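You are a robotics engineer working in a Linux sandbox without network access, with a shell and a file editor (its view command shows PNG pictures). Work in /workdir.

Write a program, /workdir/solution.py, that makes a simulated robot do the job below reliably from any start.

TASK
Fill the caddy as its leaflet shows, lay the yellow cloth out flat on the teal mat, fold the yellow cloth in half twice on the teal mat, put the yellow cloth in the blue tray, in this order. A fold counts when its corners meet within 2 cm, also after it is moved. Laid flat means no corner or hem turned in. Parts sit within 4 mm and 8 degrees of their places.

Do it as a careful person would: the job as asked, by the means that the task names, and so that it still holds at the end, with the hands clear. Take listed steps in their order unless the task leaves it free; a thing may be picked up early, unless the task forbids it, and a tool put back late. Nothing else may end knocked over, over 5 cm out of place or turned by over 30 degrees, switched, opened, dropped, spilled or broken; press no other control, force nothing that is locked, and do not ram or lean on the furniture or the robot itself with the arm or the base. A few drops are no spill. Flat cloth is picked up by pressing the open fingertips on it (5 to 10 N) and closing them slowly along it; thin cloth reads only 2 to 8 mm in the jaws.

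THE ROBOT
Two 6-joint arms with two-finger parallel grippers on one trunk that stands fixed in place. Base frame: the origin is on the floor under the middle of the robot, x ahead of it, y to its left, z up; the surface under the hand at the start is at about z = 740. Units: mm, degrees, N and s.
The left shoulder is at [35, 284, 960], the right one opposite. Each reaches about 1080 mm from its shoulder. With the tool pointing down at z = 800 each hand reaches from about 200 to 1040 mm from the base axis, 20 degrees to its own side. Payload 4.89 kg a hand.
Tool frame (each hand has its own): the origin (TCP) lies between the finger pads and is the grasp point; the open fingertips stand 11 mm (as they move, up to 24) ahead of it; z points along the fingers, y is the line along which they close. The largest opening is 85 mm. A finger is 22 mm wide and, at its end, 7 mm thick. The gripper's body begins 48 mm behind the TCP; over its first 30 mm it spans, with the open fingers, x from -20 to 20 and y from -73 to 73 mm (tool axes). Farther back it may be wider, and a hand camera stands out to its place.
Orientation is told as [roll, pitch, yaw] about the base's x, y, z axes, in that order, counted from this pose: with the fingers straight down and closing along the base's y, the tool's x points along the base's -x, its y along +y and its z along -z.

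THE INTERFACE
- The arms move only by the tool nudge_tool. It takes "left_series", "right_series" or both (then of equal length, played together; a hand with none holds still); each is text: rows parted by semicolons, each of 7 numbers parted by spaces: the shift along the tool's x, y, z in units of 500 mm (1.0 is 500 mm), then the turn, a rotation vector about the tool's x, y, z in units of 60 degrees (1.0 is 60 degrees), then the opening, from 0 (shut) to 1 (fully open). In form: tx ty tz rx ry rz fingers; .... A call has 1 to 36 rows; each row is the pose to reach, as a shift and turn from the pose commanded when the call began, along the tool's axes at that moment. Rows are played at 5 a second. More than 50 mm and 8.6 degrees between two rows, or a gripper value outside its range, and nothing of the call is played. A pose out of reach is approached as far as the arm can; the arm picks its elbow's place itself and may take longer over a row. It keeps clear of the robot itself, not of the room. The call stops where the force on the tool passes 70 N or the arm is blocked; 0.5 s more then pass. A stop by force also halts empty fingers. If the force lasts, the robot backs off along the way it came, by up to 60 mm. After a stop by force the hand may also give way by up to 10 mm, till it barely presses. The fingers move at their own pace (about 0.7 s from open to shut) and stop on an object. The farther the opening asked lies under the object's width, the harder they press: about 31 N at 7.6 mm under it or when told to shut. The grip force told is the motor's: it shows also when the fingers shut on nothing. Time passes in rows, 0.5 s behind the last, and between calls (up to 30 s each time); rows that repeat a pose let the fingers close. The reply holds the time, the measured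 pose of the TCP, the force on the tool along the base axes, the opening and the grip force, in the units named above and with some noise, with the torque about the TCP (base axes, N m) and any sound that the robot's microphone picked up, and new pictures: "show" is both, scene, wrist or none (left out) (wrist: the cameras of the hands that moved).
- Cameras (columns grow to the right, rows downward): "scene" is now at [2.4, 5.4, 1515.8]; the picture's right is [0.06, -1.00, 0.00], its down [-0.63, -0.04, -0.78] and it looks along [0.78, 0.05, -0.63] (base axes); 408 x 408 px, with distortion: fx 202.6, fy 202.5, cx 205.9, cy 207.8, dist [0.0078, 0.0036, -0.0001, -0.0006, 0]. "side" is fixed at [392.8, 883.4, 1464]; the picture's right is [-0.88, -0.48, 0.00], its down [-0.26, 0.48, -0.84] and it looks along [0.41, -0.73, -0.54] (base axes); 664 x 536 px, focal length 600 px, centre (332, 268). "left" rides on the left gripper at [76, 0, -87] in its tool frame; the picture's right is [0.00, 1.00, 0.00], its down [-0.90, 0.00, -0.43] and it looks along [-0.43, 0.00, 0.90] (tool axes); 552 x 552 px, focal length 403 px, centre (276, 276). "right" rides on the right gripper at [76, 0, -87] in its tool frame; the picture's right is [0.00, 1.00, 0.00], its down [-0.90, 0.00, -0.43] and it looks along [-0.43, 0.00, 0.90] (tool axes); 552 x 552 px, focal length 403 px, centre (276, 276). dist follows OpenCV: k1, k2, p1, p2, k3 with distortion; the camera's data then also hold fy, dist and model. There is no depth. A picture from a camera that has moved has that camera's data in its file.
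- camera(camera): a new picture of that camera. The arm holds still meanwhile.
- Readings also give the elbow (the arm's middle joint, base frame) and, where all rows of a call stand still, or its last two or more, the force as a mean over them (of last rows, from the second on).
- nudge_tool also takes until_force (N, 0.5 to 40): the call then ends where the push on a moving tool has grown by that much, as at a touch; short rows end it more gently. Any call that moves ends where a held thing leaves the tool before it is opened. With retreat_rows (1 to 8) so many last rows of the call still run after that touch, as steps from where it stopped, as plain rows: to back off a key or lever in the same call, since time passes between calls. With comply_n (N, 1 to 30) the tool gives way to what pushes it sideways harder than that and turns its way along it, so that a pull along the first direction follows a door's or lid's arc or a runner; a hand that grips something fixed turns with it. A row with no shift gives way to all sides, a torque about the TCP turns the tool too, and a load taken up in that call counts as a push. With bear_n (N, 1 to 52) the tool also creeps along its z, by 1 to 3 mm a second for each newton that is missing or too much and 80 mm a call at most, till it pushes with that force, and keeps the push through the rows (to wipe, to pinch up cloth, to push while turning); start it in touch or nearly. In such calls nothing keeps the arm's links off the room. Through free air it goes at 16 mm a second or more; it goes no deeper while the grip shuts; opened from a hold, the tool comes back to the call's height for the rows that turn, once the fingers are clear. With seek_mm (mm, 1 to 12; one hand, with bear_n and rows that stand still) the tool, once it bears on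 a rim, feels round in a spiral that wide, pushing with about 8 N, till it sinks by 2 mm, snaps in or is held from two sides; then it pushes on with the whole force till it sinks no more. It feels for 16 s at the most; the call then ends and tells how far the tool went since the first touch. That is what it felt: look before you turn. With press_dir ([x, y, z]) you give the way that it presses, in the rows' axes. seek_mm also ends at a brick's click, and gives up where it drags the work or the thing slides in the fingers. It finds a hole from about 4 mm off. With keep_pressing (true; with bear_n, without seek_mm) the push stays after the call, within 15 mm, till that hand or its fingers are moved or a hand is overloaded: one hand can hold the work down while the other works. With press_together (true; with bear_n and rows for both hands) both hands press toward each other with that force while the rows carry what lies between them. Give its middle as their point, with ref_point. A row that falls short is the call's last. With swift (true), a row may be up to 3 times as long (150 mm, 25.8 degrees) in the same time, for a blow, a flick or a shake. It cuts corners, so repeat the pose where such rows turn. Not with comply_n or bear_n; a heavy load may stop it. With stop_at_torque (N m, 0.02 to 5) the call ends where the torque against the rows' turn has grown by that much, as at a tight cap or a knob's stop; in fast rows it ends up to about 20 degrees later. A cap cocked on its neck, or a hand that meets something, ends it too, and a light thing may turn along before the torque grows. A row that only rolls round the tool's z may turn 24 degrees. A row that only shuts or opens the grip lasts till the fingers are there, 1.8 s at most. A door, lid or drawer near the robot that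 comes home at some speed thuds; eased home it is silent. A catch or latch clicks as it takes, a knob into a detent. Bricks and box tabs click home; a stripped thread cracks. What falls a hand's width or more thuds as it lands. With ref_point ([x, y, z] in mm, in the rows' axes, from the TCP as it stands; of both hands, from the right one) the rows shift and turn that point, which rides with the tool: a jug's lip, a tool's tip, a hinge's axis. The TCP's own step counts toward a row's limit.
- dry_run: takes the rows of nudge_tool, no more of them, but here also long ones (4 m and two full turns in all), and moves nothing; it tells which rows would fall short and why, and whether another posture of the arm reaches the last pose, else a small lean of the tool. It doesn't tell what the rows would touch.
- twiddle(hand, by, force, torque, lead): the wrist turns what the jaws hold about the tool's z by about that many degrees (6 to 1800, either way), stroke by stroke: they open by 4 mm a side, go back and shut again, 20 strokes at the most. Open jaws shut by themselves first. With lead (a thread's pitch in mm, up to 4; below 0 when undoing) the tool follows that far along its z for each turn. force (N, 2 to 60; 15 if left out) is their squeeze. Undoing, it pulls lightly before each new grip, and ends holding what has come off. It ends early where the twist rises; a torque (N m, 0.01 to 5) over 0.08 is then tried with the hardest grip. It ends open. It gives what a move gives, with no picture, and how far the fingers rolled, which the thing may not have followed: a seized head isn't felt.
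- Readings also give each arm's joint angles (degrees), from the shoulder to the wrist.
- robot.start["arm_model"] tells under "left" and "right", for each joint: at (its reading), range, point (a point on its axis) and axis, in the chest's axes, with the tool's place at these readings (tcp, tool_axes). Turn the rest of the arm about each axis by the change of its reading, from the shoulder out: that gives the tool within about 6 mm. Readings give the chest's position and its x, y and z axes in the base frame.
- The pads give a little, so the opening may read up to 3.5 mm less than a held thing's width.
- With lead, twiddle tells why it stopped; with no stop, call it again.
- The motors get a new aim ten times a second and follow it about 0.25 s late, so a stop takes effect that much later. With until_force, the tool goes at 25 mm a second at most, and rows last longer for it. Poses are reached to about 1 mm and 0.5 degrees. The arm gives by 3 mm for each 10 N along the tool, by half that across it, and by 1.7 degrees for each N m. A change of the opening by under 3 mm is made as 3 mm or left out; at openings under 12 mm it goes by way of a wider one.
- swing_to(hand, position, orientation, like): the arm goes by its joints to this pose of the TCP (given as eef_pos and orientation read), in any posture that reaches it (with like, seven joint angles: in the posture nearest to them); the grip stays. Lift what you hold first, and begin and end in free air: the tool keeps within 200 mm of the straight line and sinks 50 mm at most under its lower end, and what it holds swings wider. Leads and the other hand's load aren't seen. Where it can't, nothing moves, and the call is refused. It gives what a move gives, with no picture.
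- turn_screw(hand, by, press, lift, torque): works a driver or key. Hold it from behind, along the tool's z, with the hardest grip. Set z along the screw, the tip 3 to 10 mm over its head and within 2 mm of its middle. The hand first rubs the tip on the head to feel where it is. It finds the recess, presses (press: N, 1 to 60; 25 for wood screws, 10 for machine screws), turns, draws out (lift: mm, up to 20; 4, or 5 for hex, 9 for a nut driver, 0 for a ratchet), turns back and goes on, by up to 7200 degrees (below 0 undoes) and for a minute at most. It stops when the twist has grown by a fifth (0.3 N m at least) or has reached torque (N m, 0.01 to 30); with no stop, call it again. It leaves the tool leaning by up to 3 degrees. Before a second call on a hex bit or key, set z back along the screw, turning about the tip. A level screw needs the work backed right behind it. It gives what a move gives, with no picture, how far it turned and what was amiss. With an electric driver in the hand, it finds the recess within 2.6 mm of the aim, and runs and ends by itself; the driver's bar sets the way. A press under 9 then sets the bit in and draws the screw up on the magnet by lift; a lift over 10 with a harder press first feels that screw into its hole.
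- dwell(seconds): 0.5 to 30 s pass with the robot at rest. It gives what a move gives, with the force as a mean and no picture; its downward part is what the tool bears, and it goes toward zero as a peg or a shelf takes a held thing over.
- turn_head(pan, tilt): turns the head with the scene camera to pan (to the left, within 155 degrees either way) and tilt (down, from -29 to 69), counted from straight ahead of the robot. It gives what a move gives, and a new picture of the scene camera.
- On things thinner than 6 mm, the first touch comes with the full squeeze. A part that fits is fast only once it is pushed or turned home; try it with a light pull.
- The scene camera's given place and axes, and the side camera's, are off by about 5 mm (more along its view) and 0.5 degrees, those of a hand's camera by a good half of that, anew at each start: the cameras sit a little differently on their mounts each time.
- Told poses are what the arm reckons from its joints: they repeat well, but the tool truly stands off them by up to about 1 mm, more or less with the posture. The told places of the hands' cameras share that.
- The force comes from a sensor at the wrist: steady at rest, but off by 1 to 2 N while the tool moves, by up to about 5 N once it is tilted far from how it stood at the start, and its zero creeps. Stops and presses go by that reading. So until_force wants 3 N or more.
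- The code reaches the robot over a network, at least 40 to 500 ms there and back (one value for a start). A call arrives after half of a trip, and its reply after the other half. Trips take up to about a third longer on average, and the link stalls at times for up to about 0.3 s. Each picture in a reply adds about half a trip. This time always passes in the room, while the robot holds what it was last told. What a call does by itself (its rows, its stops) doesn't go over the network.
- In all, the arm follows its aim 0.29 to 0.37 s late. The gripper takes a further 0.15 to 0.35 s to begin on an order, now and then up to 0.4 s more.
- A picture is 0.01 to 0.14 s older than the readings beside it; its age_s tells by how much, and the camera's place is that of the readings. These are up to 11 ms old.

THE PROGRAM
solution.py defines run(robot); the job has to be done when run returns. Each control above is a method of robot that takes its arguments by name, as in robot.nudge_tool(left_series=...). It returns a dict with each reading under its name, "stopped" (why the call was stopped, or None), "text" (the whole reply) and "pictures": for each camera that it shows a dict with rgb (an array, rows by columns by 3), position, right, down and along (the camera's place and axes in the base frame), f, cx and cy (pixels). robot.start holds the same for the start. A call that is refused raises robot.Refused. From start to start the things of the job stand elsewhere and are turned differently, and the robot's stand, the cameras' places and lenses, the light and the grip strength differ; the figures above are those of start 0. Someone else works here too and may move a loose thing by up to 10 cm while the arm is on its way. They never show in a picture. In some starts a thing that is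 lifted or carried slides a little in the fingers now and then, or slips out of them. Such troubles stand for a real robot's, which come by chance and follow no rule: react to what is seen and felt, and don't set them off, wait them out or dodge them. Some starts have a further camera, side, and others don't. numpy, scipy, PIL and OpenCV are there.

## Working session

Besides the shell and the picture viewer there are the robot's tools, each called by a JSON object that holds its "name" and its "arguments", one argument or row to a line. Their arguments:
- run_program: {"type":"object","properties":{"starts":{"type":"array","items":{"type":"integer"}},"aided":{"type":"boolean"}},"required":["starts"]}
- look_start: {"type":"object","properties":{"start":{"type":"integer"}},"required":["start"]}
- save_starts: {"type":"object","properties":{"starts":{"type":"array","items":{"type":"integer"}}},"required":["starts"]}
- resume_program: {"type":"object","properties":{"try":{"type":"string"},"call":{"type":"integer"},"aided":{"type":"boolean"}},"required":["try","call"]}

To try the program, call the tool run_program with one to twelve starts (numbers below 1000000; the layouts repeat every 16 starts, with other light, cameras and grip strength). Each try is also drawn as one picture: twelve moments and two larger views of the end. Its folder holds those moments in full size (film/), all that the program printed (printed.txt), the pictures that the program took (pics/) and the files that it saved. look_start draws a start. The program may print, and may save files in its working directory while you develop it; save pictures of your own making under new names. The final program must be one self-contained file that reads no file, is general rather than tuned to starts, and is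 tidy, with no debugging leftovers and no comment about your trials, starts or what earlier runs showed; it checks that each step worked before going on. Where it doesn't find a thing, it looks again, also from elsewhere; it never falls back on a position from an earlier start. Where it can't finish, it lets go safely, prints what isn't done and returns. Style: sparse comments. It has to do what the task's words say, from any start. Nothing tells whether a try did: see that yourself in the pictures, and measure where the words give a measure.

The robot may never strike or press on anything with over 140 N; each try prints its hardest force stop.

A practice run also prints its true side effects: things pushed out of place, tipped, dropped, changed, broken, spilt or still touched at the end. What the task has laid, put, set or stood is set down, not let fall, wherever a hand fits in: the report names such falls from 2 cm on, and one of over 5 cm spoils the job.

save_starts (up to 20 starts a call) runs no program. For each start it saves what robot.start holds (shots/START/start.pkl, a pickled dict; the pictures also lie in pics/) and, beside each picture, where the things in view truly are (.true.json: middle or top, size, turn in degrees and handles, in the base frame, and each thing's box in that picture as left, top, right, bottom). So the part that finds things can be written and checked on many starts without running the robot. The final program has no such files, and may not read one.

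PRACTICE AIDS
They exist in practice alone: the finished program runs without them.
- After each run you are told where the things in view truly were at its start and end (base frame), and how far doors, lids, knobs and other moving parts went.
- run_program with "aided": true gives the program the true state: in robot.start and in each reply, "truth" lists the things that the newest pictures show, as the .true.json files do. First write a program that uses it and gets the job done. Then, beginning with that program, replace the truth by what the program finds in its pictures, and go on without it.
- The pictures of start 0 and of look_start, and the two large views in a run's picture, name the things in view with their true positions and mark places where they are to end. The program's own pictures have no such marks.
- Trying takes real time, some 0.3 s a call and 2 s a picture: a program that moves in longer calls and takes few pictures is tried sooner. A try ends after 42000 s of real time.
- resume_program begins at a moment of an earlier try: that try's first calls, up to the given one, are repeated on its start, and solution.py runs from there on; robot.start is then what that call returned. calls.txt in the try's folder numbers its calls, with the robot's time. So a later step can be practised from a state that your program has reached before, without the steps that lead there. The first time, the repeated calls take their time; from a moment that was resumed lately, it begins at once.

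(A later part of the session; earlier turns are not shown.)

View /workdir/out/m.png

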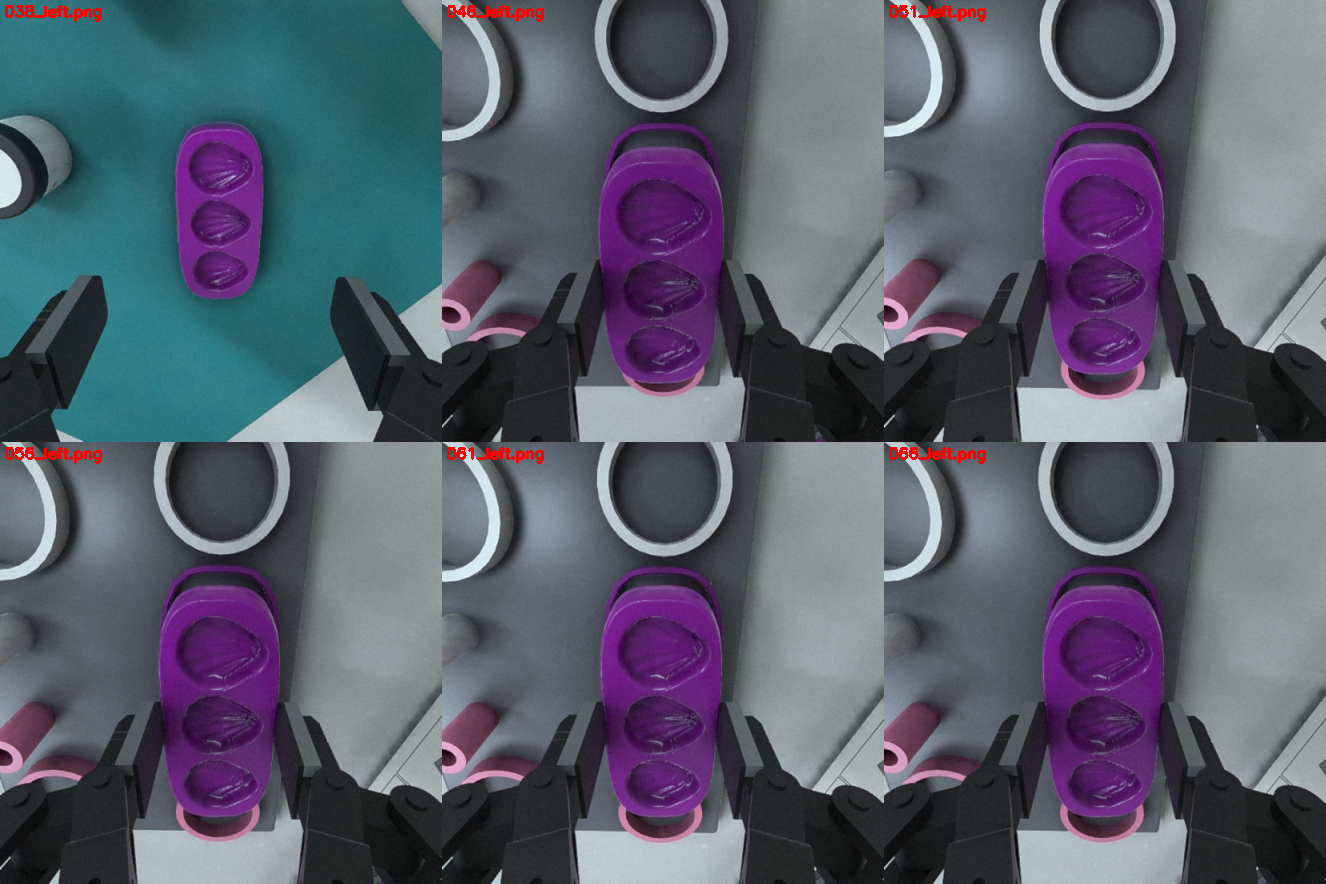

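```bash
cd /workdir; ls src dev runs | head -120; wc -l src/*; cat dev/build.sh; cat dev/f_all.py; cat dev/f_common.py
```

```text
dev:
build.sh
cl.py
f_all.py
f_common.py
f_data.py
f_fill.py
f_prim.py
f_x.py
f_y.py
hovers.py
lg.sh
meas.py
meas2.py
meas3.py
mock.py
odd.py
old
osheet.py
reach.py
sh.py
show.py
sub.py
t_det.py
t_held.py
t_held2.py
t_held3.py
t_held4.py
t_held5.py
tab.py
util.py

runs:
002_start11
003_start0
004_start0
004_start11
004_start6
005_start0
006_start0
007_start0
008_start0
009_start0
010_start0
011_start0
012_start0
013_start0
014_start0
015_start0
016_start0
017_start1
017_start2
017_start3
017_start4
018_start10
018_start11
018_start12
018_start13
018_start14
018_start15
018_start2
018_start5
018_start6
018_start7
018_start8
018_start9
019_start0
020_start0
021_start0
022_start0
023_start0
024_start0
025_start0
026_start0
027_start0
028_start0
029_start0
030_start0
031_start0
032_start0
033_start0
034_start0
034_start1
034_start10
034_start11
034_start12
034_start14
034_start2
034_start3
034_start5
034_start6
034_start8
034_start9

src:
a_base.py
b_view.py
c_rig.py
d_bench.py
e_caddy.py
f_outline.py
g_fingers.py
h_cloth.py
i_run.py
  133 src/a_base.py
  309 src/b_view.py
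  115 src/c_rig.py
  214 src/d_bench.py
  370 src/e_caddy.py
  108 src/f_outline.py
  184 src/g_fingers.py
  334 src/h_cloth.py
    7 src/i_run.py
 1774 total
#!/bin/bash
# build.sh [footer]  : joins src/*.py and an optional development footer into solution.py
cd /workdir; cat src/[a-z]_*.py $@ > solution.py; python3 -m py_compile solution.py && wc -l solution.py
def run(robot):
    _STATE["cap"] = CAP
    try:
        bench = Bench(Spy(robot))
        views = bench.survey()
        note(bench.rig.mounts, bench.mat, bench.caddy, bench.tray, bench.edge)
        Filler(bench).run(views)
        save_state(bench); note("FILLED")
        Cloth(bench).run()
        bench.park("right")
        note("DONE")
    except Late:
        note("LATE")
    except Exception:
        note(_tb.format_exc()); print(_tb.format_exc()[-200:])
CAP = 2700

# ---- development only
import json as _json, traceback as _tb, time as _time, pickle as _pk, re as _re
_LOG = open("log.txt", "w")
_STATE = {"n": 0, "truth": None, "clock": 0, "robot": None, "side": False}
_T0 = _time.time()
np.set_printoptions(suppress=True, linewidth=400, precision=1)
def true(name):
    return next((t for t in _STATE["truth"] or [] if t["name"] == name), None)
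def cloth_truth():
    t = true("yellow cloth")
    if not t: return "?"
    c = np.array(t["own_corners"]); d = lambda i, j: round(norm(c[i] - c[j])); m = _STATE.get("mat", np.zeros(6))
    own = np.c_[own_axes(c, m), c[:, 2] - m[2]].round().astype(int)
    return "T " + " ".join(",".join(map(str, p)) for p in own) + f" o={t['lies_open']} d={d(0, 1)},{d(1, 2)},{d(2, 3)},{d(3, 0)},{d(0, 2)},{d(1, 3)}"
class Late(BaseException): pass
def _draw(show, name):
    m = show.middle; g = np.arange(-230, 230.); mat = _STATE["mat"]
    m = np.clip(m, show.origin + 250, show.origin + 410)
    X, Y = np.meshgrid(m[0] - g, m[1] - g, indexing="ij")
    v = show._views[-1]; im = v.sample(v.rgb, v.project(placed(np.dstack([X, Y, np.full(X.shape, 3.)]), mat))).clip(0, 255).astype(np.uint8)
    px = lambda p: (int(m[1] - p[1] + 230), int(m[0] - p[0] + 230))
    for p, c in zip(show.points[::3], show.cut[::3]): cv2.circle(im, px(p), 0, (255, 0, 255) if c else (0, 0, 0))
    for c in show.corners: cv2.circle(im, px(c.tip), 7, (255, 0, 0), 1); cv2.putText(im, f"{c.merit:.1f}", px(c.tip + (0, -9)), 0, .5, (255, 0, 0), 1)
    t = true("yellow cloth")
    for k, c in enumerate(t["own_corners"] if t else []):
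        c = own_axes(c, mat); cv2.drawMarker(im, px(c), (0, 0, 255), cv2.MARKER_CROSS, 8); cv2.putText(im, str(k), px(c + (0, 18)), 0, .5, (0, 0, 255), 1)
    cv2.imwrite(name, im[..., ::-1], [cv2.IMWRITE_JPEG_QUALITY, 90])
def note(*a, show=None, also=None, eyes=()):
    tag = str(a[0]); extra = ""; n = _STATE["n"]
    if tag.startswith("@@") and _STATE["aided"]:
        for cam in list(eyes) or ["side" if _STATE["side"] else "scene"]:
            rgb = _STATE["robot"].camera(camera=cam)["pictures"][cam]["rgb"]
            cv2.imwrite(f"p_{n:04d}_{cam}.jpg", np.asarray(rgb)[..., ::-1], [cv2.IMWRITE_JPEG_QUALITY, 92])
        extra = cloth_truth()
    elif tag.startswith("@") and not tag.startswith("@@"): extra = cloth_truth()
    line = " ".join(map(str, a))
    if "Traceback" not in line: line = line.replace("\n", " ")
    line = _re.sub(r"np\.float\d+|array|np\.int\d+", "", line); line = _re.sub(r"(\d\.\d\d)\d+", r"\1", line); line = _re.sub(r"(\d)\.(?=[\] ,])", r"\1", line); line = _re.sub(r" +", " ", line).replace("([", "[").replace("])", "]").replace("[ ", "[")
    print(f"[{n} {_STATE['clock']:.0f}s {_time.time()-_T0:.0f}r]", line, "|", extra, file=_LOG, flush=True)
    if show is not None and show.found: _draw(show, f"o_{n:04d}.jpg")
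    if also is not None and also.found: _draw(also, f"o_{n:04d}b.jpg")
    if _time.time() - _T0 > _STATE.get("cap", 1e9) or tag in _STATE.get("until", ()):
        _STATE["cap"] = 1e9; _STATE["until"] = (); raise Late()
_init = Outline.__init__
def _keep(self, bench, views, *a):
    self._views = list(views); _init(self, bench, self._views, *a)
Outline.__init__ = _keep
class Spy:
    def __init__(s, r):
        s._r = r; s.start = r.start; s.Refused = r.Refused; s._t = open("truth.jsonl", "w")
        _STATE.update(truth=r.start.get("truth"), robot=s, side="side" in r.start["pictures"], aided="truth" in r.start)
    def __getattr__(s, name):
        def call(**k):
            r = getattr(s._r, name)(**k); _STATE["n"] += 1
            _STATE["clock"] = r.get("clock", _STATE["clock"])
            rec = {"n": _STATE["n"], "name": name, "opts": {a: b for a, b in k.items() if "series" not in a}, "stopped": r.get("stopped")}
            rec.update({a: b for a, b in r.items() if a.startswith(HANDS) and "joint" not in a and "elbow" not in a})
            if r.get("pictures"):
                rec["cam"] = {c: np.array(p["position"]).tolist() for c, p in r["pictures"].items()}
                if r.get("truth"): _STATE["truth"] = rec["truth"] = r["truth"]
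            rec["say"] = [l for l in r.get("text", "").split("\n") if not l.startswith(("left_", "right_", "chest", "head", "clock", "left joints", "right joints", "taken"))]
            print(_json.dumps(rec, default=float), file=s._t, flush=True)
            return r
        return call
def save_state(bench):
    first = bench.rig.robot.start; _STATE['mat'] = bench.mat
    _pk.dump({"start": {k: first[k] for k in ("arm_model", "chest position")}, "gains": bench.rig.gains, "mounts": bench.rig.mounts, "side": _STATE["side"],
              **{k: getattr(bench, k) for k in ("table", "mat", "caddy", "block", "tray", "edge")}}, open("state.pkl", "wb"))
def resumed(robot, folder, gaps=None):
    """A bench as it stood after the caddy was filled in that run."""
    s = _pk.load(open(f"/workdir/runs/{folder}/state.pkl", "rb"))
    robot.start.setdefault("pictures", {})
    spy = Spy(robot); spy.start = {**robot.start, **s["start"], "pictures": {}}
    bench = Bench(spy); _STATE.update(side=s["side"], aided=True)
    for k in ("table", "mat", "caddy", "block", "tray", "edge"): setattr(bench, k, s[k])
    bench.rig.gains, bench.rig.mounts = s["gains"], s["mounts"]
    for p in bench.parts:
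        w = placed(p.seat, bench.caddy); p.where, p.seated = stand(w, w[2], bench.caddy[3]), True
    for h in HANDS:
        if bench.rig.gap(h) < 13: bench.rig.gaps[h] = 0.0
    save_state(bench)
    return bench
```

```bash
cd /workdir; cat src/a_base.py src/b_view.py src/c_rig.py
```

```text
"""Fills the pouring caddy, then spreads the yellow cloth, folds it twice and lays it in the tray."""
import copy
import functools
import itertools

import cv2
import numpy as np
from scipy import ndimage
from scipy.optimize import least_squares
from scipy.spatial.transform import Rotation

UP = np.array([0.0, 0.0, 1.0])
TOOL_DOWN = np.diag([-1.0, 1.0, -1.0])
HANDS = ("left", "right")


class Trouble(Exception):
    """A step that cannot be finished."""


class Setback(Exception):
    """A step on the cloth that went wrong and can be begun again."""


# ---------------------------------------------------------------- geometry

def norm(v):
    return float(np.linalg.norm(v))


def unit(v):
    return np.asarray(v, float) / max(norm(v), 1e-9)


def wrap(angle, period=360.0):
    return (angle + period / 2) % period - period / 2


def heading(v):
    return float(np.degrees(np.arctan2(v[1], v[0])))


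def toward(angle):
    return np.array([np.cos(np.radians(angle)), np.sin(np.radians(angle))])


def left_of(v):
    return np.array([-v[1], v[0]])


def at(xy, z):
    return np.array([xy[0], xy[1], z], float)


def turn(axis, angle):
    return Rotation.from_rotvec(unit(axis) * np.radians(angle)).as_matrix()


def spin(angle):
    c, s = toward(angle)
    return np.array([[c, -s, 0.0], [s, c, 0.0], [0.0, 0.0, 1.0]])


def pose_of(position, yaw=0.0, lean=0.0, bank=0.0):
    """A tool pose. A positive lean points the fingers along yaw, away from the hand's camera."""
    return np.array([*position, yaw, lean, bank], float)


def axes_of(pose):
    return Rotation.from_euler("xyz", [pose[5], -pose[4], pose[3]], degrees=True).as_matrix() @ TOOL_DOWN


def pose_with(position, axes):
    bank, pitch, yaw = Rotation.from_matrix(axes @ TOOL_DOWN).as_euler("xyz", degrees=True)
    return pose_of(position, yaw, -pitch, bank)


def shifted(pose, shift):
    return np.r_[pose[:3] + np.asarray(shift, float), pose[3:]]


def backed(pose, by):
    return shifted(pose, -by * axes_of(pose)[:, 2])


def at_height(pose, z):
    return np.r_[pose[:2], z, pose[3:]]


def stand(xy, z, yaw=0.0):
    """Where a thing is: the middle of its foot, its yaw, and its tilt about the base's x and y."""
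    return np.array([xy[0], xy[1], z, yaw, 0.0, 0.0], float)


def tilt_of(where):
    return Rotation.from_rotvec([where[4], where[5], 0.0], degrees=True).as_matrix()


def placed(points, where):
    return np.asarray(points, float) @ (tilt_of(where) @ spin(where[3])).T + where[:3]


def own_axes(points, where):
    return (np.asarray(points, float)[..., :2] - where[:2]) @ spin(where[3])[:2, :2]


def circle(radius, z, n=36, centre=(0.0, 0.0)):
    a = np.arange(n) * 2 * np.pi / n
    return np.c_[centre[0] + radius * np.cos(a), centre[1] + radius * np.sin(a), np.full(n, float(z))]


def oblong(length, width, z, n=48, power=4.0, centre=(0.0, 0.0)):
    a = (np.arange(n) + 0.5) * 2 * np.pi / n
    c, s = np.cos(a) * length ** 0.7, np.sin(a) * width ** 0.7
    k = (np.abs(2 * c / length) ** power + np.abs(2 * s / width) ** power) ** (-1 / power)
    return np.c_[centre[0] + c * k, centre[1] + s * k, np.full(n, float(z))]


def rectangle(length, width, z, n=1, margin=0.0):
    corners = np.array([[1, 1], [-1, 1], [-1, -1], [1, -1], [1, 1]]) * [length / 2, width / 2]
    shares = np.linspace(margin, 1 - margin, n, endpoint=margin > 0)[:, None]
    xy = np.vstack([a + shares * (b - a) for a, b in zip(corners, corners[1:])])
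    return np.c_[xy, np.full(len(xy), float(z))]


def disc(inner, outer, z):
    return np.vstack([circle(r, z, int(2 * r) + 4) for r in np.linspace(inner, outer, int((outer - inner) / 3) + 2)])


def sheet_of(length, width, z, n=14):
    x, y = np.meshgrid(np.linspace(-0.5, 0.5, n) * length, np.linspace(-0.5, 0.5, n) * width)
    return np.c_[x.ravel(), y.ravel(), np.full(n * n, float(z))]


# ---------------------------------------------------------------- the gripper's shape

WIDE = 85.0
CAMERA = np.array([76.0, 0.0, -87.0])
CAMERA_TILT = 25.5
CAMERA_AXES = turn([0, 1, 0], -CAMERA_TILT) @ spin(90.0)


def tip_ahead(gap):
    """How far the fingertips stand ahead of the TCP."""
    return 24.4 - 57 * (1 - np.sqrt(1 - ((gap / 2 - 5) / 58.5) ** 2))


def gripper_blocks(gap):
    """Corner points, in tool axes, of the convex pieces of the fingers and the body."""
    tip, face = tip_ahead(gap), gap / 2
    pad = [(11, face, tip), (11, face + 7, tip), (11, face, tip - 38), (11, face + 14, tip - 38)]
    link = [(14, face - 1, tip - 39), (14, face + 16, tip - 30), (19, face + 27, tip - 56),
            (19, 0.45 * face + 54, -80), (19, 5, -90)]
    body = [(20, -2, -50), (20, 30, -50), (34, -2, -84), (20, 36, -84)]
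    return [np.array([(x * sx, y * sy, z) for x, y, z in piece for sx in (-1, 1)], float)
            for piece in (pad, link, body) for sy in (-1, 1)]


# ---------------------------------------------------------------- pictures

HUES = {"teal": (178, 18, 0.35), "blue": (215, 16, 0.4), "purple": (296, 22, 0.4),
        "pink": (344, 18, 0.22), "wood": (31, 13, 0.38)}


def ramp(value, low, high):
    return np.clip((value - low) / (high - low), 0.0, 1.0)


def white_gains(picture):
    """Gains that turn the table top a neutral light grey."""
    pixels = np.asarray(picture["rgb"], float).reshape(-1, 3)
    plain = pixels[(np.ptp(pixels, axis=1) < 0.2 * pixels.max(1)) & (pixels.max(1) > 125)]
    return 200.0 / np.median(plain, 0) if len(plain) > 500 else np.ones(3)


class View:
    """A picture with its camera. mount corrects the told place: a turn in degrees, then a shift."""

    def __init__(self, picture, gains=(1, 1, 1), mount=None, gap=None):
        self.rgb = np.asarray(picture["rgb"], np.float32) * np.asarray(gains, np.float32)
        u, _, v = np.linalg.svd(np.column_stack([picture[k] for k in ("right", "down", "along")]))
        self.told_axes, self.told_place = u @ v, np.array(picture["position"], float)
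        self.focal = np.array([picture["f"], picture.get("fy", picture["f"])])
        self.centre = np.array([picture["cx"], picture["cy"]]) - 0.5
        self.remount(np.zeros(6) if mount is None else mount)
        self.smooth = cv2.GaussianBlur(self.rgb, (0, 0), 0.8)
        self.clear = np.ones(self.rgb.shape[:2], np.float32)
        self.maps = {}
        if gap is not None:
            for block in gripper_blocks(gap):
                pixels = self.project((block - CAMERA) @ CAMERA_AXES @ self.told_axes.T + self.told_place)
                cv2.fillConvexPoly(self.clear, cv2.convexHull(pixels.astype(np.int32)), 0)
            self.clear = cv2.erode(self.clear, np.ones((25, 25) if mount is None else (9, 9)))

    def remount(self, mount):
        self.place = self.told_place + self.told_axes @ mount[3:]
        self.axes = self.told_axes @ Rotation.from_rotvec(mount[:3], degrees=True).as_matrix()

    def project(self, points):
        local = (np.asarray(points, float) - self.place) @ self.axes
        return local[..., :2] / np.maximum(local[..., 2:], 1.0) * self.focal + self.centre

    def rays(self, pixels):
        flat = (np.asarray(pixels, float) - self.centre) / self.focal
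        return np.concatenate([flat, np.ones_like(flat[..., :1])], -1) @ self.axes.T

    def on_plane(self, pixels, z):
        rays = self.rays(pixels)
        return self.place + rays * (z - self.place[2]) / np.minimum(rays[..., 2:], -1e-3)

    def sample(self, image, pixels):
        grid = np.clip(np.asarray(pixels, np.float32), -1e4, 1e4)
        if grid.ndim == 2:
            return self.sample(image, grid[None])[0]
        return cv2.remap(image, grid, None, cv2.INTER_LINEAR)

    def colour(self, name):
        """How much each pixel is of this colour, from 0 to 1."""
        if not self.maps:
            hue, saturation, value = cv2.split(cv2.cvtColor(self.smooth / 255, cv2.COLOR_RGB2HSV))
            for key, (middle, width, least) in HUES.items():
                self.maps[key] = (ramp(np.abs(wrap(hue - middle)), width + 4, width - 4)
                                  * ramp(saturation, least - 0.06, least + 0.06) * ramp(value, 0.1, 0.18))
            red, green, blue = cv2.split(self.smooth)
            self.maps["yellow"] = (ramp((np.minimum(red, green) - blue) / (red + green + blue + 30), 0.07, 0.13)
                                   * ramp(green / (red + 1), 0.66, 0.72))
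            plain = ramp(saturation, 0.26, 0.18)
            self.maps["white"] = plain * ramp(value, 0.52, 0.64)
            self.maps["pale"] = ramp(saturation, 0.34, 0.22) * ramp(value, 0.2, 0.3)
            self.maps["grey"] = plain * ramp(value, 0.6, 0.5)
            self.maps["shade"] = self.maps["pale"] * ramp(value, 0.72, 0.55)
            self.maps["black"] = ramp(value, 0.36, 0.27) * ramp(saturation, 0.6, 0.4)
            slope = np.hypot(*np.gradient(cv2.GaussianBlur(self.smooth[..., :2].mean(2), (0, 0), 0.8)))
            self.maps["edge"] = ramp(cv2.dilate(slope, np.ones((3, 3))), 1.5, 6.0)
        return self.maps[name]

    def shows(self, name, points):
        """The mean of a colour over those of the points that are in sight, and their share."""
        pixels = self.project(points)
        seen = self.sample(self.clear, pixels) > 0.9
        return float(self.sample(self.colour(name), pixels)[seen].mean()) if seen.any() else 0.0, seen.mean()


# ---------------------------------------------------------------- fitting known shapes

X, Y, Z, YAW, TILT_X, TILT_Y = np.eye(6)


def outline(points, change, foot=None):
    """An edge, anticlockwise from above, with the colour change to its outer side and the foot of its wall."""
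    along = np.roll(points, -1, 0) - np.roll(points, 1, 0)
    along /= np.linalg.norm(along, axis=1, keepdims=True)
    return np.hstack([points, points if foot is None else foot, along, np.tile(unit(change), (len(points), 1))])


def facing(edge, angle, within):
    """The stretch of an edge that lies toward this angle from the thing's middle."""
    return edge[np.abs(wrap(np.degrees(np.arctan2(edge[:, 1], edge[:, 0])) - angle)) <= within]


class Shape:
    """A thing's looks: patches (colour, weight, points at one height) to find it by, outlines to measure it by."""

    def __init__(self, patches, outlines, period=None, cell=2.0):
        self.patches, self.cell = patches, cell
        self.top, self.foot, self.along, self.change = np.hsplit(np.vstack(outlines), 4)
        self.yaws = np.arange(0.0, period, 5.0) if period else [0.0]
        self.free = [X, Y, YAW] if period else [X, Y]

    def candidates(self, views, centre, span, allowed=None, count=3):
        """The places where the patches match best, each with a score of up to 1."""
        cell = self.cell
        margin = int(max(np.linalg.norm(p[:, :2], axis=1).max() for _, _, p in self.patches) / cell) + 2
        steps = np.arange(-int(span / cell) - margin, int(span / cell) + margin + 1) * cell
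        ground = np.stack(np.meshgrid(centre[0] + steps, centre[1] + steps), -1)
        layers = []
        for name, weight, points in self.patches:
            places = np.dstack([ground, np.full(ground.shape[:2], centre[2] + points[0, 2])])
            pixels = [view.project(places) for view in views]
            total = sum(v.sample(v.colour(name) * v.clear, p) for v, p in zip(views, pixels))
            seen = sum(v.sample(v.clear, p) for v, p in zip(views, pixels))
            layers.append((weight * (total + 0.003) / (seen + 0.01)).astype(np.float32))
        ground = ground[margin:-margin, margin:-margin]
        best, best_yaw = np.full(ground.shape[:2], -9.0), np.zeros(ground.shape[:2])
        for yaw in self.yaws:
            score = 0.0
            for layer, (_, _, points) in zip(layers, self.patches):
                kernel = np.zeros((2 * margin + 1,) * 2, np.float32)
                spots = np.rint((points @ spin(yaw).T)[:, :2] / cell).astype(int) + margin
                np.add.at(kernel, (spots[:, 1], spots[:, 0]), 1 / len(spots))
                score = score + cv2.matchTemplate(layer, kernel, cv2.TM_CCORR)
            best_yaw[score > best] = yaw
            best = np.maximum(best, score)
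        if allowed is not None:
            best[~allowed(ground)] = -9.0
        for _ in range(count):
            k = np.unravel_index(np.argmax(best), best.shape)
            yield stand(ground[k], centre[2], best_yaw[k]), best[k] / sum(w for _, w, _ in self.patches if w > 0)
            best[np.linalg.norm(ground - ground[k], axis=2) < 6 * cell] = -9.0

    def measure(self, view, where, reach):
        """Finds each outline point's edge in the picture, at most reach pixels from where it is expected."""
        top = view.project(placed(self.top, where))
        along = view.project(placed(self.top + self.along, where)) - top
        normals = along[:, ::-1] * [-1, 1] / np.maximum(np.linalg.norm(along, axis=1, keepdims=True), 1e-6)
        wall_seen = ((view.project(placed(self.foot, where)) - top) * normals).sum(1) > 0
        points = np.where(wall_seen[:, None], self.foot, self.top)
        pixels = view.project(placed(points, where))
        steps = np.arange(-reach - 1, reach + 1.1, 0.5)
        lines = pixels[:, None] + steps[:, None] * normals[:, None]
        colours = view.sample(view.smooth, lines)
        rise = colours[:, 2:] - colours[:, :-2]
        slope = np.where(self.change.any(1)[:, None], np.einsum("nkc,nc->nk", rise, self.change),
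                         np.linalg.norm(rise, axis=2))
        peaks = (slope[:, 1:-1] >= slope[:, :-2]) & (slope[:, 1:-1] > slope[:, 2:])
        k = np.argmax(slope[:, 1:-1] * peaks * (1 - 0.5 * (steps[2:-2] / reach) ** 2), 1) + 1
        n = np.arange(len(k))
        before, peak, after = slope[n, k - 1], slope[n, k], slope[n, k + 1]
        offset = steps[k + 1] + 0.25 * np.clip((before - after) / np.minimum(before - 2 * peak + after, -1e-6), -1, 1)
        seen = view.sample(view.clear, lines).min(1) > 0.9
        weights = seen * peaks[n, k - 1] * ramp(peak, 3.0, 25.0)
        return points, pixels + offset[:, None] * normals, normals, weights, seen, offset

    @staticmethod
    def errors(view, where, measured):
        points, spots, normals, weights = measured[:4]
        return ((view.project(placed(points, where)) - spots) * normals).sum(1) * np.sqrt(weights)

    def support(self, view, where):
        """The share of the outline in sight that lies on a clear edge, and the share that is in sight."""
        weights, seen, offset = self.measure(view, where, 3)[3:]
        return float(((np.abs(offset) < 1.5) & (weights > 0.1)).sum() / max(seen.sum(), 1)), float(seen.mean())

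    def fit(self, views, where, free=None, reaches=(9, 5, 3, 2), firm=0.03):
        """Moves the shape along the free directions onto its edges; firm holds it to where it was."""
        free = np.array(self.free if free is None else free)
        step = np.zeros(len(free))
        for reach in reaches:
            measured = [self.measure(view, where + step @ free, reach) for view in views]

            def errors(x):
                e = np.concatenate([self.errors(v, where + x @ free, m) for v, m in zip(views, measured)]) * 4 / reach
                return np.r_[np.sign(e) * np.sqrt(np.log1p(e * e)) * reach / 4, firm * x]

            step = least_squares(errors, step, ftol=1e-4).x
        return where + step @ free

    def calibrate(self, views, where, height_doubt):
        """How a hand's camera sits on its mount, from several views of this thing; also where the thing is."""
        doubt = np.array([0.4, 0.4, 0.4, 3.0, 3.0, 3.0, height_doubt])
        measured = [self.measure(v, self.fit([v], where, [X, Y, Z, YAW], (14, 9, 5, 3)), 3) for v in views]

        def errors(x):
            for view in views:
                view.remount(x[:6])
            own = [self.errors(view, stand(x[6:8], x[8], x[9]), m) for view, m in zip(views, measured)]
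            return np.concatenate(own + [2.0 * np.r_[x[:6], x[8] - where[2]] / doubt])

        x = least_squares(errors, np.r_[np.zeros(6), where[:4]], loss="soft_l1", f_scale=1.5).x
        errors(x)
        return x[:6], stand(x[6:8], x[8], x[9])


# ---------------------------------------------------------------- the things of the job

DARKER, LIGHTER, ANY = (-1, -1, -1), (1, 1, 1), (0, 0, 0)
MAT_SIDE, MAT_HEIGHT, TRAY_SIDE, TRAY_FLOOR, TRAY_RIM, CADDY_FLOOR = 380.0, 2.0, 220.0, 4.0, 22.0, 12.0
SIDES = {"pink": -1, "white": 1}
RINGS = {"pot": (86.0, -47.0, 20.5, 24.9, 21.0), "cup": (78.0, 42.0, 23.3, 27.7, 24.0), "rod": (24.0, 50.0, 4.9, 9.3, 44.0)}
MOULD_SEAT = (0.0, -47.0)


def ring_points(colour):
    return np.vstack([circle((inner + outer) / 2, 22, 30, (SIDES[colour] * x, y))
                      for x, y, inner, outer, _ in (RINGS["pot"], RINGS["cup"])])


def well(x):
    a = np.arange(30) * 2 * np.pi / 30
    return np.c_[x + 13.0 * np.cos(a) * (1 + 0.19 * np.sin(a)), 16.0 * np.sin(a) - 0.5, np.full(30, 16.0)]


def pot_shape(colour):
    return Shape([(colour, 1.0, disc(0, 13, 41)), ("black", 1.0, disc(17, 19, 41)), ("black", -1.0, disc(0, 13, 41))],
                 [outline(circle(15.1, 41, 48), DARKER)])


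def cup_shape(colour):
    inside = [("pink", 2.0, disc(0, 25, 62)), ("pink", -0.5, disc(32, 35, 62))] if colour == "pink" else [
        ("pale", 1.0, disc(0, 25, 62)), ("shade", 0.5, disc(0, 22, 62)), ("black", -1.0, disc(10, 25, 62)),
        ("shade", -0.3, disc(32, 35, 62))]
    return Shape(inside + [("edge", 1.0, circle(27, 62, 60)), ("edge", -0.4, circle(20, 62, 40))],
                 [outline(circle(27.8, 62, 64), ANY, circle(22.0, 0.5, 64)),
                  outline(circle(26.2, 62, 64), LIGHTER)])


MAT = Shape([("teal", 1.0, sheet_of(360, 360, 0)), ("teal", 1.0, rectangle(366, 366, 0, 30)),
             ("teal", -1.0, rectangle(396, 396, 0, 30))],
            [outline(rectangle(MAT_SIDE, MAT_SIDE, MAT_HEIGHT, 40, 0.02), (1, 0.3, 0.3))], period=90, cell=5.0)
TRAY = Shape([("blue", 1.0, sheet_of(200, 200, TRAY_RIM)), ("blue", 1.0, rectangle(208, 208, TRAY_RIM, 20)),
              ("blue", -1.0, rectangle(244, 244, TRAY_RIM, 20))],
             [outline(rectangle(TRAY_SIDE, TRAY_SIDE, TRAY_RIM - 1, 20, 0.1), (1, 0.3, -0.8),
                      rectangle(TRAY_SIDE - 2, TRAY_SIDE - 2, 1, 20, 0.1))], period=90, cell=4.0)
CADDY = Shape([("grey", 1.0, rectangle(218, 158, CADDY_FLOOR, 20)), ("grey", 1.0, sheet_of(200, 20, CADDY_FLOOR)),
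               ("grey", -1.0, rectangle(250, 190, CADDY_FLOOR, 20)), ("pink", 1.0, ring_points("pink")),
               ("white", 0.5, ring_points("white")), ("purple", 1.0, oblong(109, 53, 14, centre=MOULD_SEAT))],
              [outline(circle(r, z, 36 if r > 10 else 16, (side * x, y)), change) for side in (-1, 1)
               for x, y, inner, outer, z in RINGS.values() for r, change in ((inner, LIGHTER), (outer, DARKER))],
              period=360, cell=2.5)
BLOCK = Shape([("wood", 1.0, sheet_of(92, 42, 35)), ("wood", -0.7, rectangle(116, 66, 35, 14))],
              [outline(rectangle(100, 50, 35, 20, 0.06), (0, 0.5, 1), rectangle(100, 50, 0, 20, 0.06))], period=180)
MOULD = Shape([("purple", 1.0, sheet_of(90, 36, 16)), ("purple", -0.7, oblong(116, 61, 16))],
              [outline(oblong(100.5, 45.2, 16, 72), (-1, 1, -0.2), oblong(102, 47, 1, 72))], period=180)
WELLS = Shape([], [outline(well(x), (1, 0, 1)) for x in (-31, 0, 31)])



def held_shape(kind, gap):
    """A part as the hand's camera sees it from the part's -x side."""
    if kind == "mould":
        rim = outline(oblong(101.7, 45.2, 15, 240), ANY, oblong(103.4, 47, 0, 240))
        edges = [outline(well(x) - 0.5 * UP, (1, 0, 1)) for x in (-31, 0, 31)] + [facing(rim, a, 12) for a in (0, 180)]
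    elif kind == "pot":
        edges = [outline(circle(15.1, 41, 40), DARKER), facing(outline(circle(21, 29.5, 60), LIGHTER), 180, 60),
                 facing(outline(circle(20, 0, 90), DARKER), 180, 50)]
    elif kind == "cup":
        squeezed = np.array([1.0, 1.0, 1.0]) + (55 - gap) * np.array([0.002, -0.012, 0.0])
        edges = [facing(outline(circle(26.3, 62, 90) * squeezed, LIGHTER), 180, 36),
                 facing(outline(circle(21.7, 0, 120) * squeezed, DARKER), 180, 44)]
    else:
        side = np.outer(np.arange(0, 30, 3), UP)
        edges = [facing(outline(circle(4.3, 0, 48), DARKER), 180, 50),
                 outline(side[::-1] + (0, 4.5, 0), DARKER)[1:-1], outline(side - (0, 4.5, 0), DARKER)[1:-1]]
    return Shape([], edges)


def ring_shape(kind):
    """The side of a ring that a part above it leaves in sight."""
    _, _, inner, outer, top = RINGS[kind]
    within, top = (180 if kind == "rod" else 70), top - CADDY_FLOOR
    return Shape([], [facing(outline(circle(inner, top, 72), LIGHTER), 180, within),
                      facing(outline(circle(outer, top, 72), DARKER), 180, within)])

# ---------------------------------------------------------------- arms

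class Arm:
    """Closed-form reach of one arm, from the model that the robot gives."""

    def __init__(self, start, hand):
        model = start["arm_model"][hand]
        p = np.array(model["point"], float)
        across = np.array(model["axis"][1], float)
        self.base = p[0] + start["chest position"]
        self.length = sum(norm(v - across * (v @ across)) for v in (p[3] - p[1], p[4] - p[3]))
        self.offset = float((p[5] - p[0]) @ across)
        self.wrist = abs(float((p[6] - p[5]) @ model["axis"][5]))
        self.tool = abs(float((model["tcp"] - p[5]) @ model["axis"][6]))

    def bearing(self, position):
        w = np.asarray(position[:2]) - self.base[:2]
        return heading(w) - np.degrees(np.arcsin(np.clip(self.offset / max(norm(w), 1.0), -1, 1)))

    def solve(self, pose):
        """The arm's spare length, and the wrist's roll, at this pose."""
        axes = axes_of(pose)
        centre = pose[:3] - self.tool * axes[:, 2]
        out = at(toward(self.bearing(centre)), 0.0)
        across = np.cross(UP, out)
        link = unit(np.cross(axes[:, 2], across))
        joint = centre - self.base - self.wrist * link
        roll = np.degrees(np.arctan2(np.cross(link, axes[:, 0]) @ axes[:, 2], -link @ axes[:, 0]))
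        return self.length - np.hypot(joint @ out, joint[2]), roll

    def reaches(self, *poses, spare=6.0):
        return all(left >= spare and abs(roll) <= 166 for left, roll in map(self.solve, poses))

    def unwound(self, pose):
        """The same pose, its yaw counted so that going straight to it stays in the wrist's range."""
        bearing = self.bearing(pose[:3] - self.tool * axes_of(pose)[:, 2])
        roll = self.solve(pose)[1]
        return np.r_[pose[:3], bearing + roll + wrap(pose[3] - bearing - roll), pose[4:]]


class Rig:
    """Moves the hands through poses given in the base frame."""

    def __init__(self, robot):
        self.robot = robot
        self.reply = robot.start
        self.arms = {hand: Arm(robot.start, hand) for hand in HANDS}
        self.gaps = {hand: min(WIDE, self.gap(hand)) for hand in HANDS}
        self.mounts = {}
        self.gains = {name: white_gains(picture) for name, picture in robot.start["pictures"].items()}

    def pose(self, hand):
        roll, pitch, yaw = self.reply[hand + "_orientation"]
        return self.arms[hand].unwound(pose_of(self.reply[hand + "_eef_pos"], yaw, -pitch, roll))

    def gap(self, hand):
        return float(self.reply[hand + "_finger_gap"])

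    def force(self, hand):
        return np.array(self.reply[hand + "_wrist_force"], float)

    def play(self, rows, **options):
        """Plays rows of (pose, gap) for one hand or both; returns why the robot stopped, if it did."""
        total, done = len(next(iter(rows.values()))), 0
        while done < total:
            origin = {hand: self.pose(hand) for hand in rows}
            count = min(36, total - done)
            while count > 1 and any(norm(r[done + count - 1][0][3:] - origin[h][3:]) > 165 for h, r in rows.items()):
                count -= 1
            series = {}
            for hand, own in rows.items():
                axes = axes_of(origin[hand])
                lines = []
                for pose, gap in own[done:done + count]:
                    shift = axes.T @ (pose[:3] - origin[hand][:3]) / 500
                    rotation = Rotation.from_matrix(axes.T @ axes_of(pose)).as_rotvec(degrees=True) / 60
                    lines.append(" ".join(f"{v:.5f}" for v in (*shift, *rotation, np.clip(gap / WIDE, 0, 1))))
                    self.gaps[hand] = gap
                series[hand + "_series"] = ";".join(lines)
            self.reply = self.robot.nudge_tool(**series, **options)
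            done += count
            if self.reply["stopped"]:
                return self.reply["stopped"]
            if done < total and any(norm(self.pose(h)[:3] - r[done - 1][0][:3]) > 8 for h, r in rows.items()):
                return "fell short"
        return None

    def move(self, paths, step=36.0, gaps=None, settle=1, **options):
        """Moves through the poses of each hand's path, leg by leg, the hands keeping time."""
        here = {hand: self.pose(hand) for hand in paths}
        rows = {hand: [] for hand in paths}
        gaps = {**self.gaps, **(gaps or {})}
        for leg in zip(*paths.values()):
            goal = {hand: self.arms[hand].unwound(pose) for hand, pose in zip(paths, leg)}
            n = int(max(max(norm(goal[h][:3] - here[h][:3]) / step,
                            np.abs(goal[h][3:] - here[h][3:]).sum() / 7.5) for h in paths)) + 1
            for hand in paths:
                rows[hand] += [(p, gaps[hand]) for p in np.linspace(here[hand], goal[hand], n + 1)[1:]]
            here = goal
        return self.play({hand: r + r[-1:] * settle for hand, r in rows.items()}, **options)

    def go(self, hand, *poses, gap=None, **options):
        return self.move({hand: poses}, gaps=None if gap is None else {hand: gap}, **options)

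    def grip(self, gaps, rows=3, **options):
        """Takes the fingers evenly to these openings while the hands stand still."""
        return self.play({hand: [(self.pose(hand), g) for g in np.r_[np.linspace(self.gaps[hand], gap, rows + 1)[1:], gap]]
                          for hand, gap in gaps.items()}, **options)

    def view(self, camera, picture=None):
        picture = picture or self.robot.camera(camera=camera)["pictures"][camera]
        gains = self.gains[camera] if camera in self.gains else white_gains(picture)
        return View(picture, gains, self.mounts.get(camera), self.gap(camera) if camera in HANDS else None)
```

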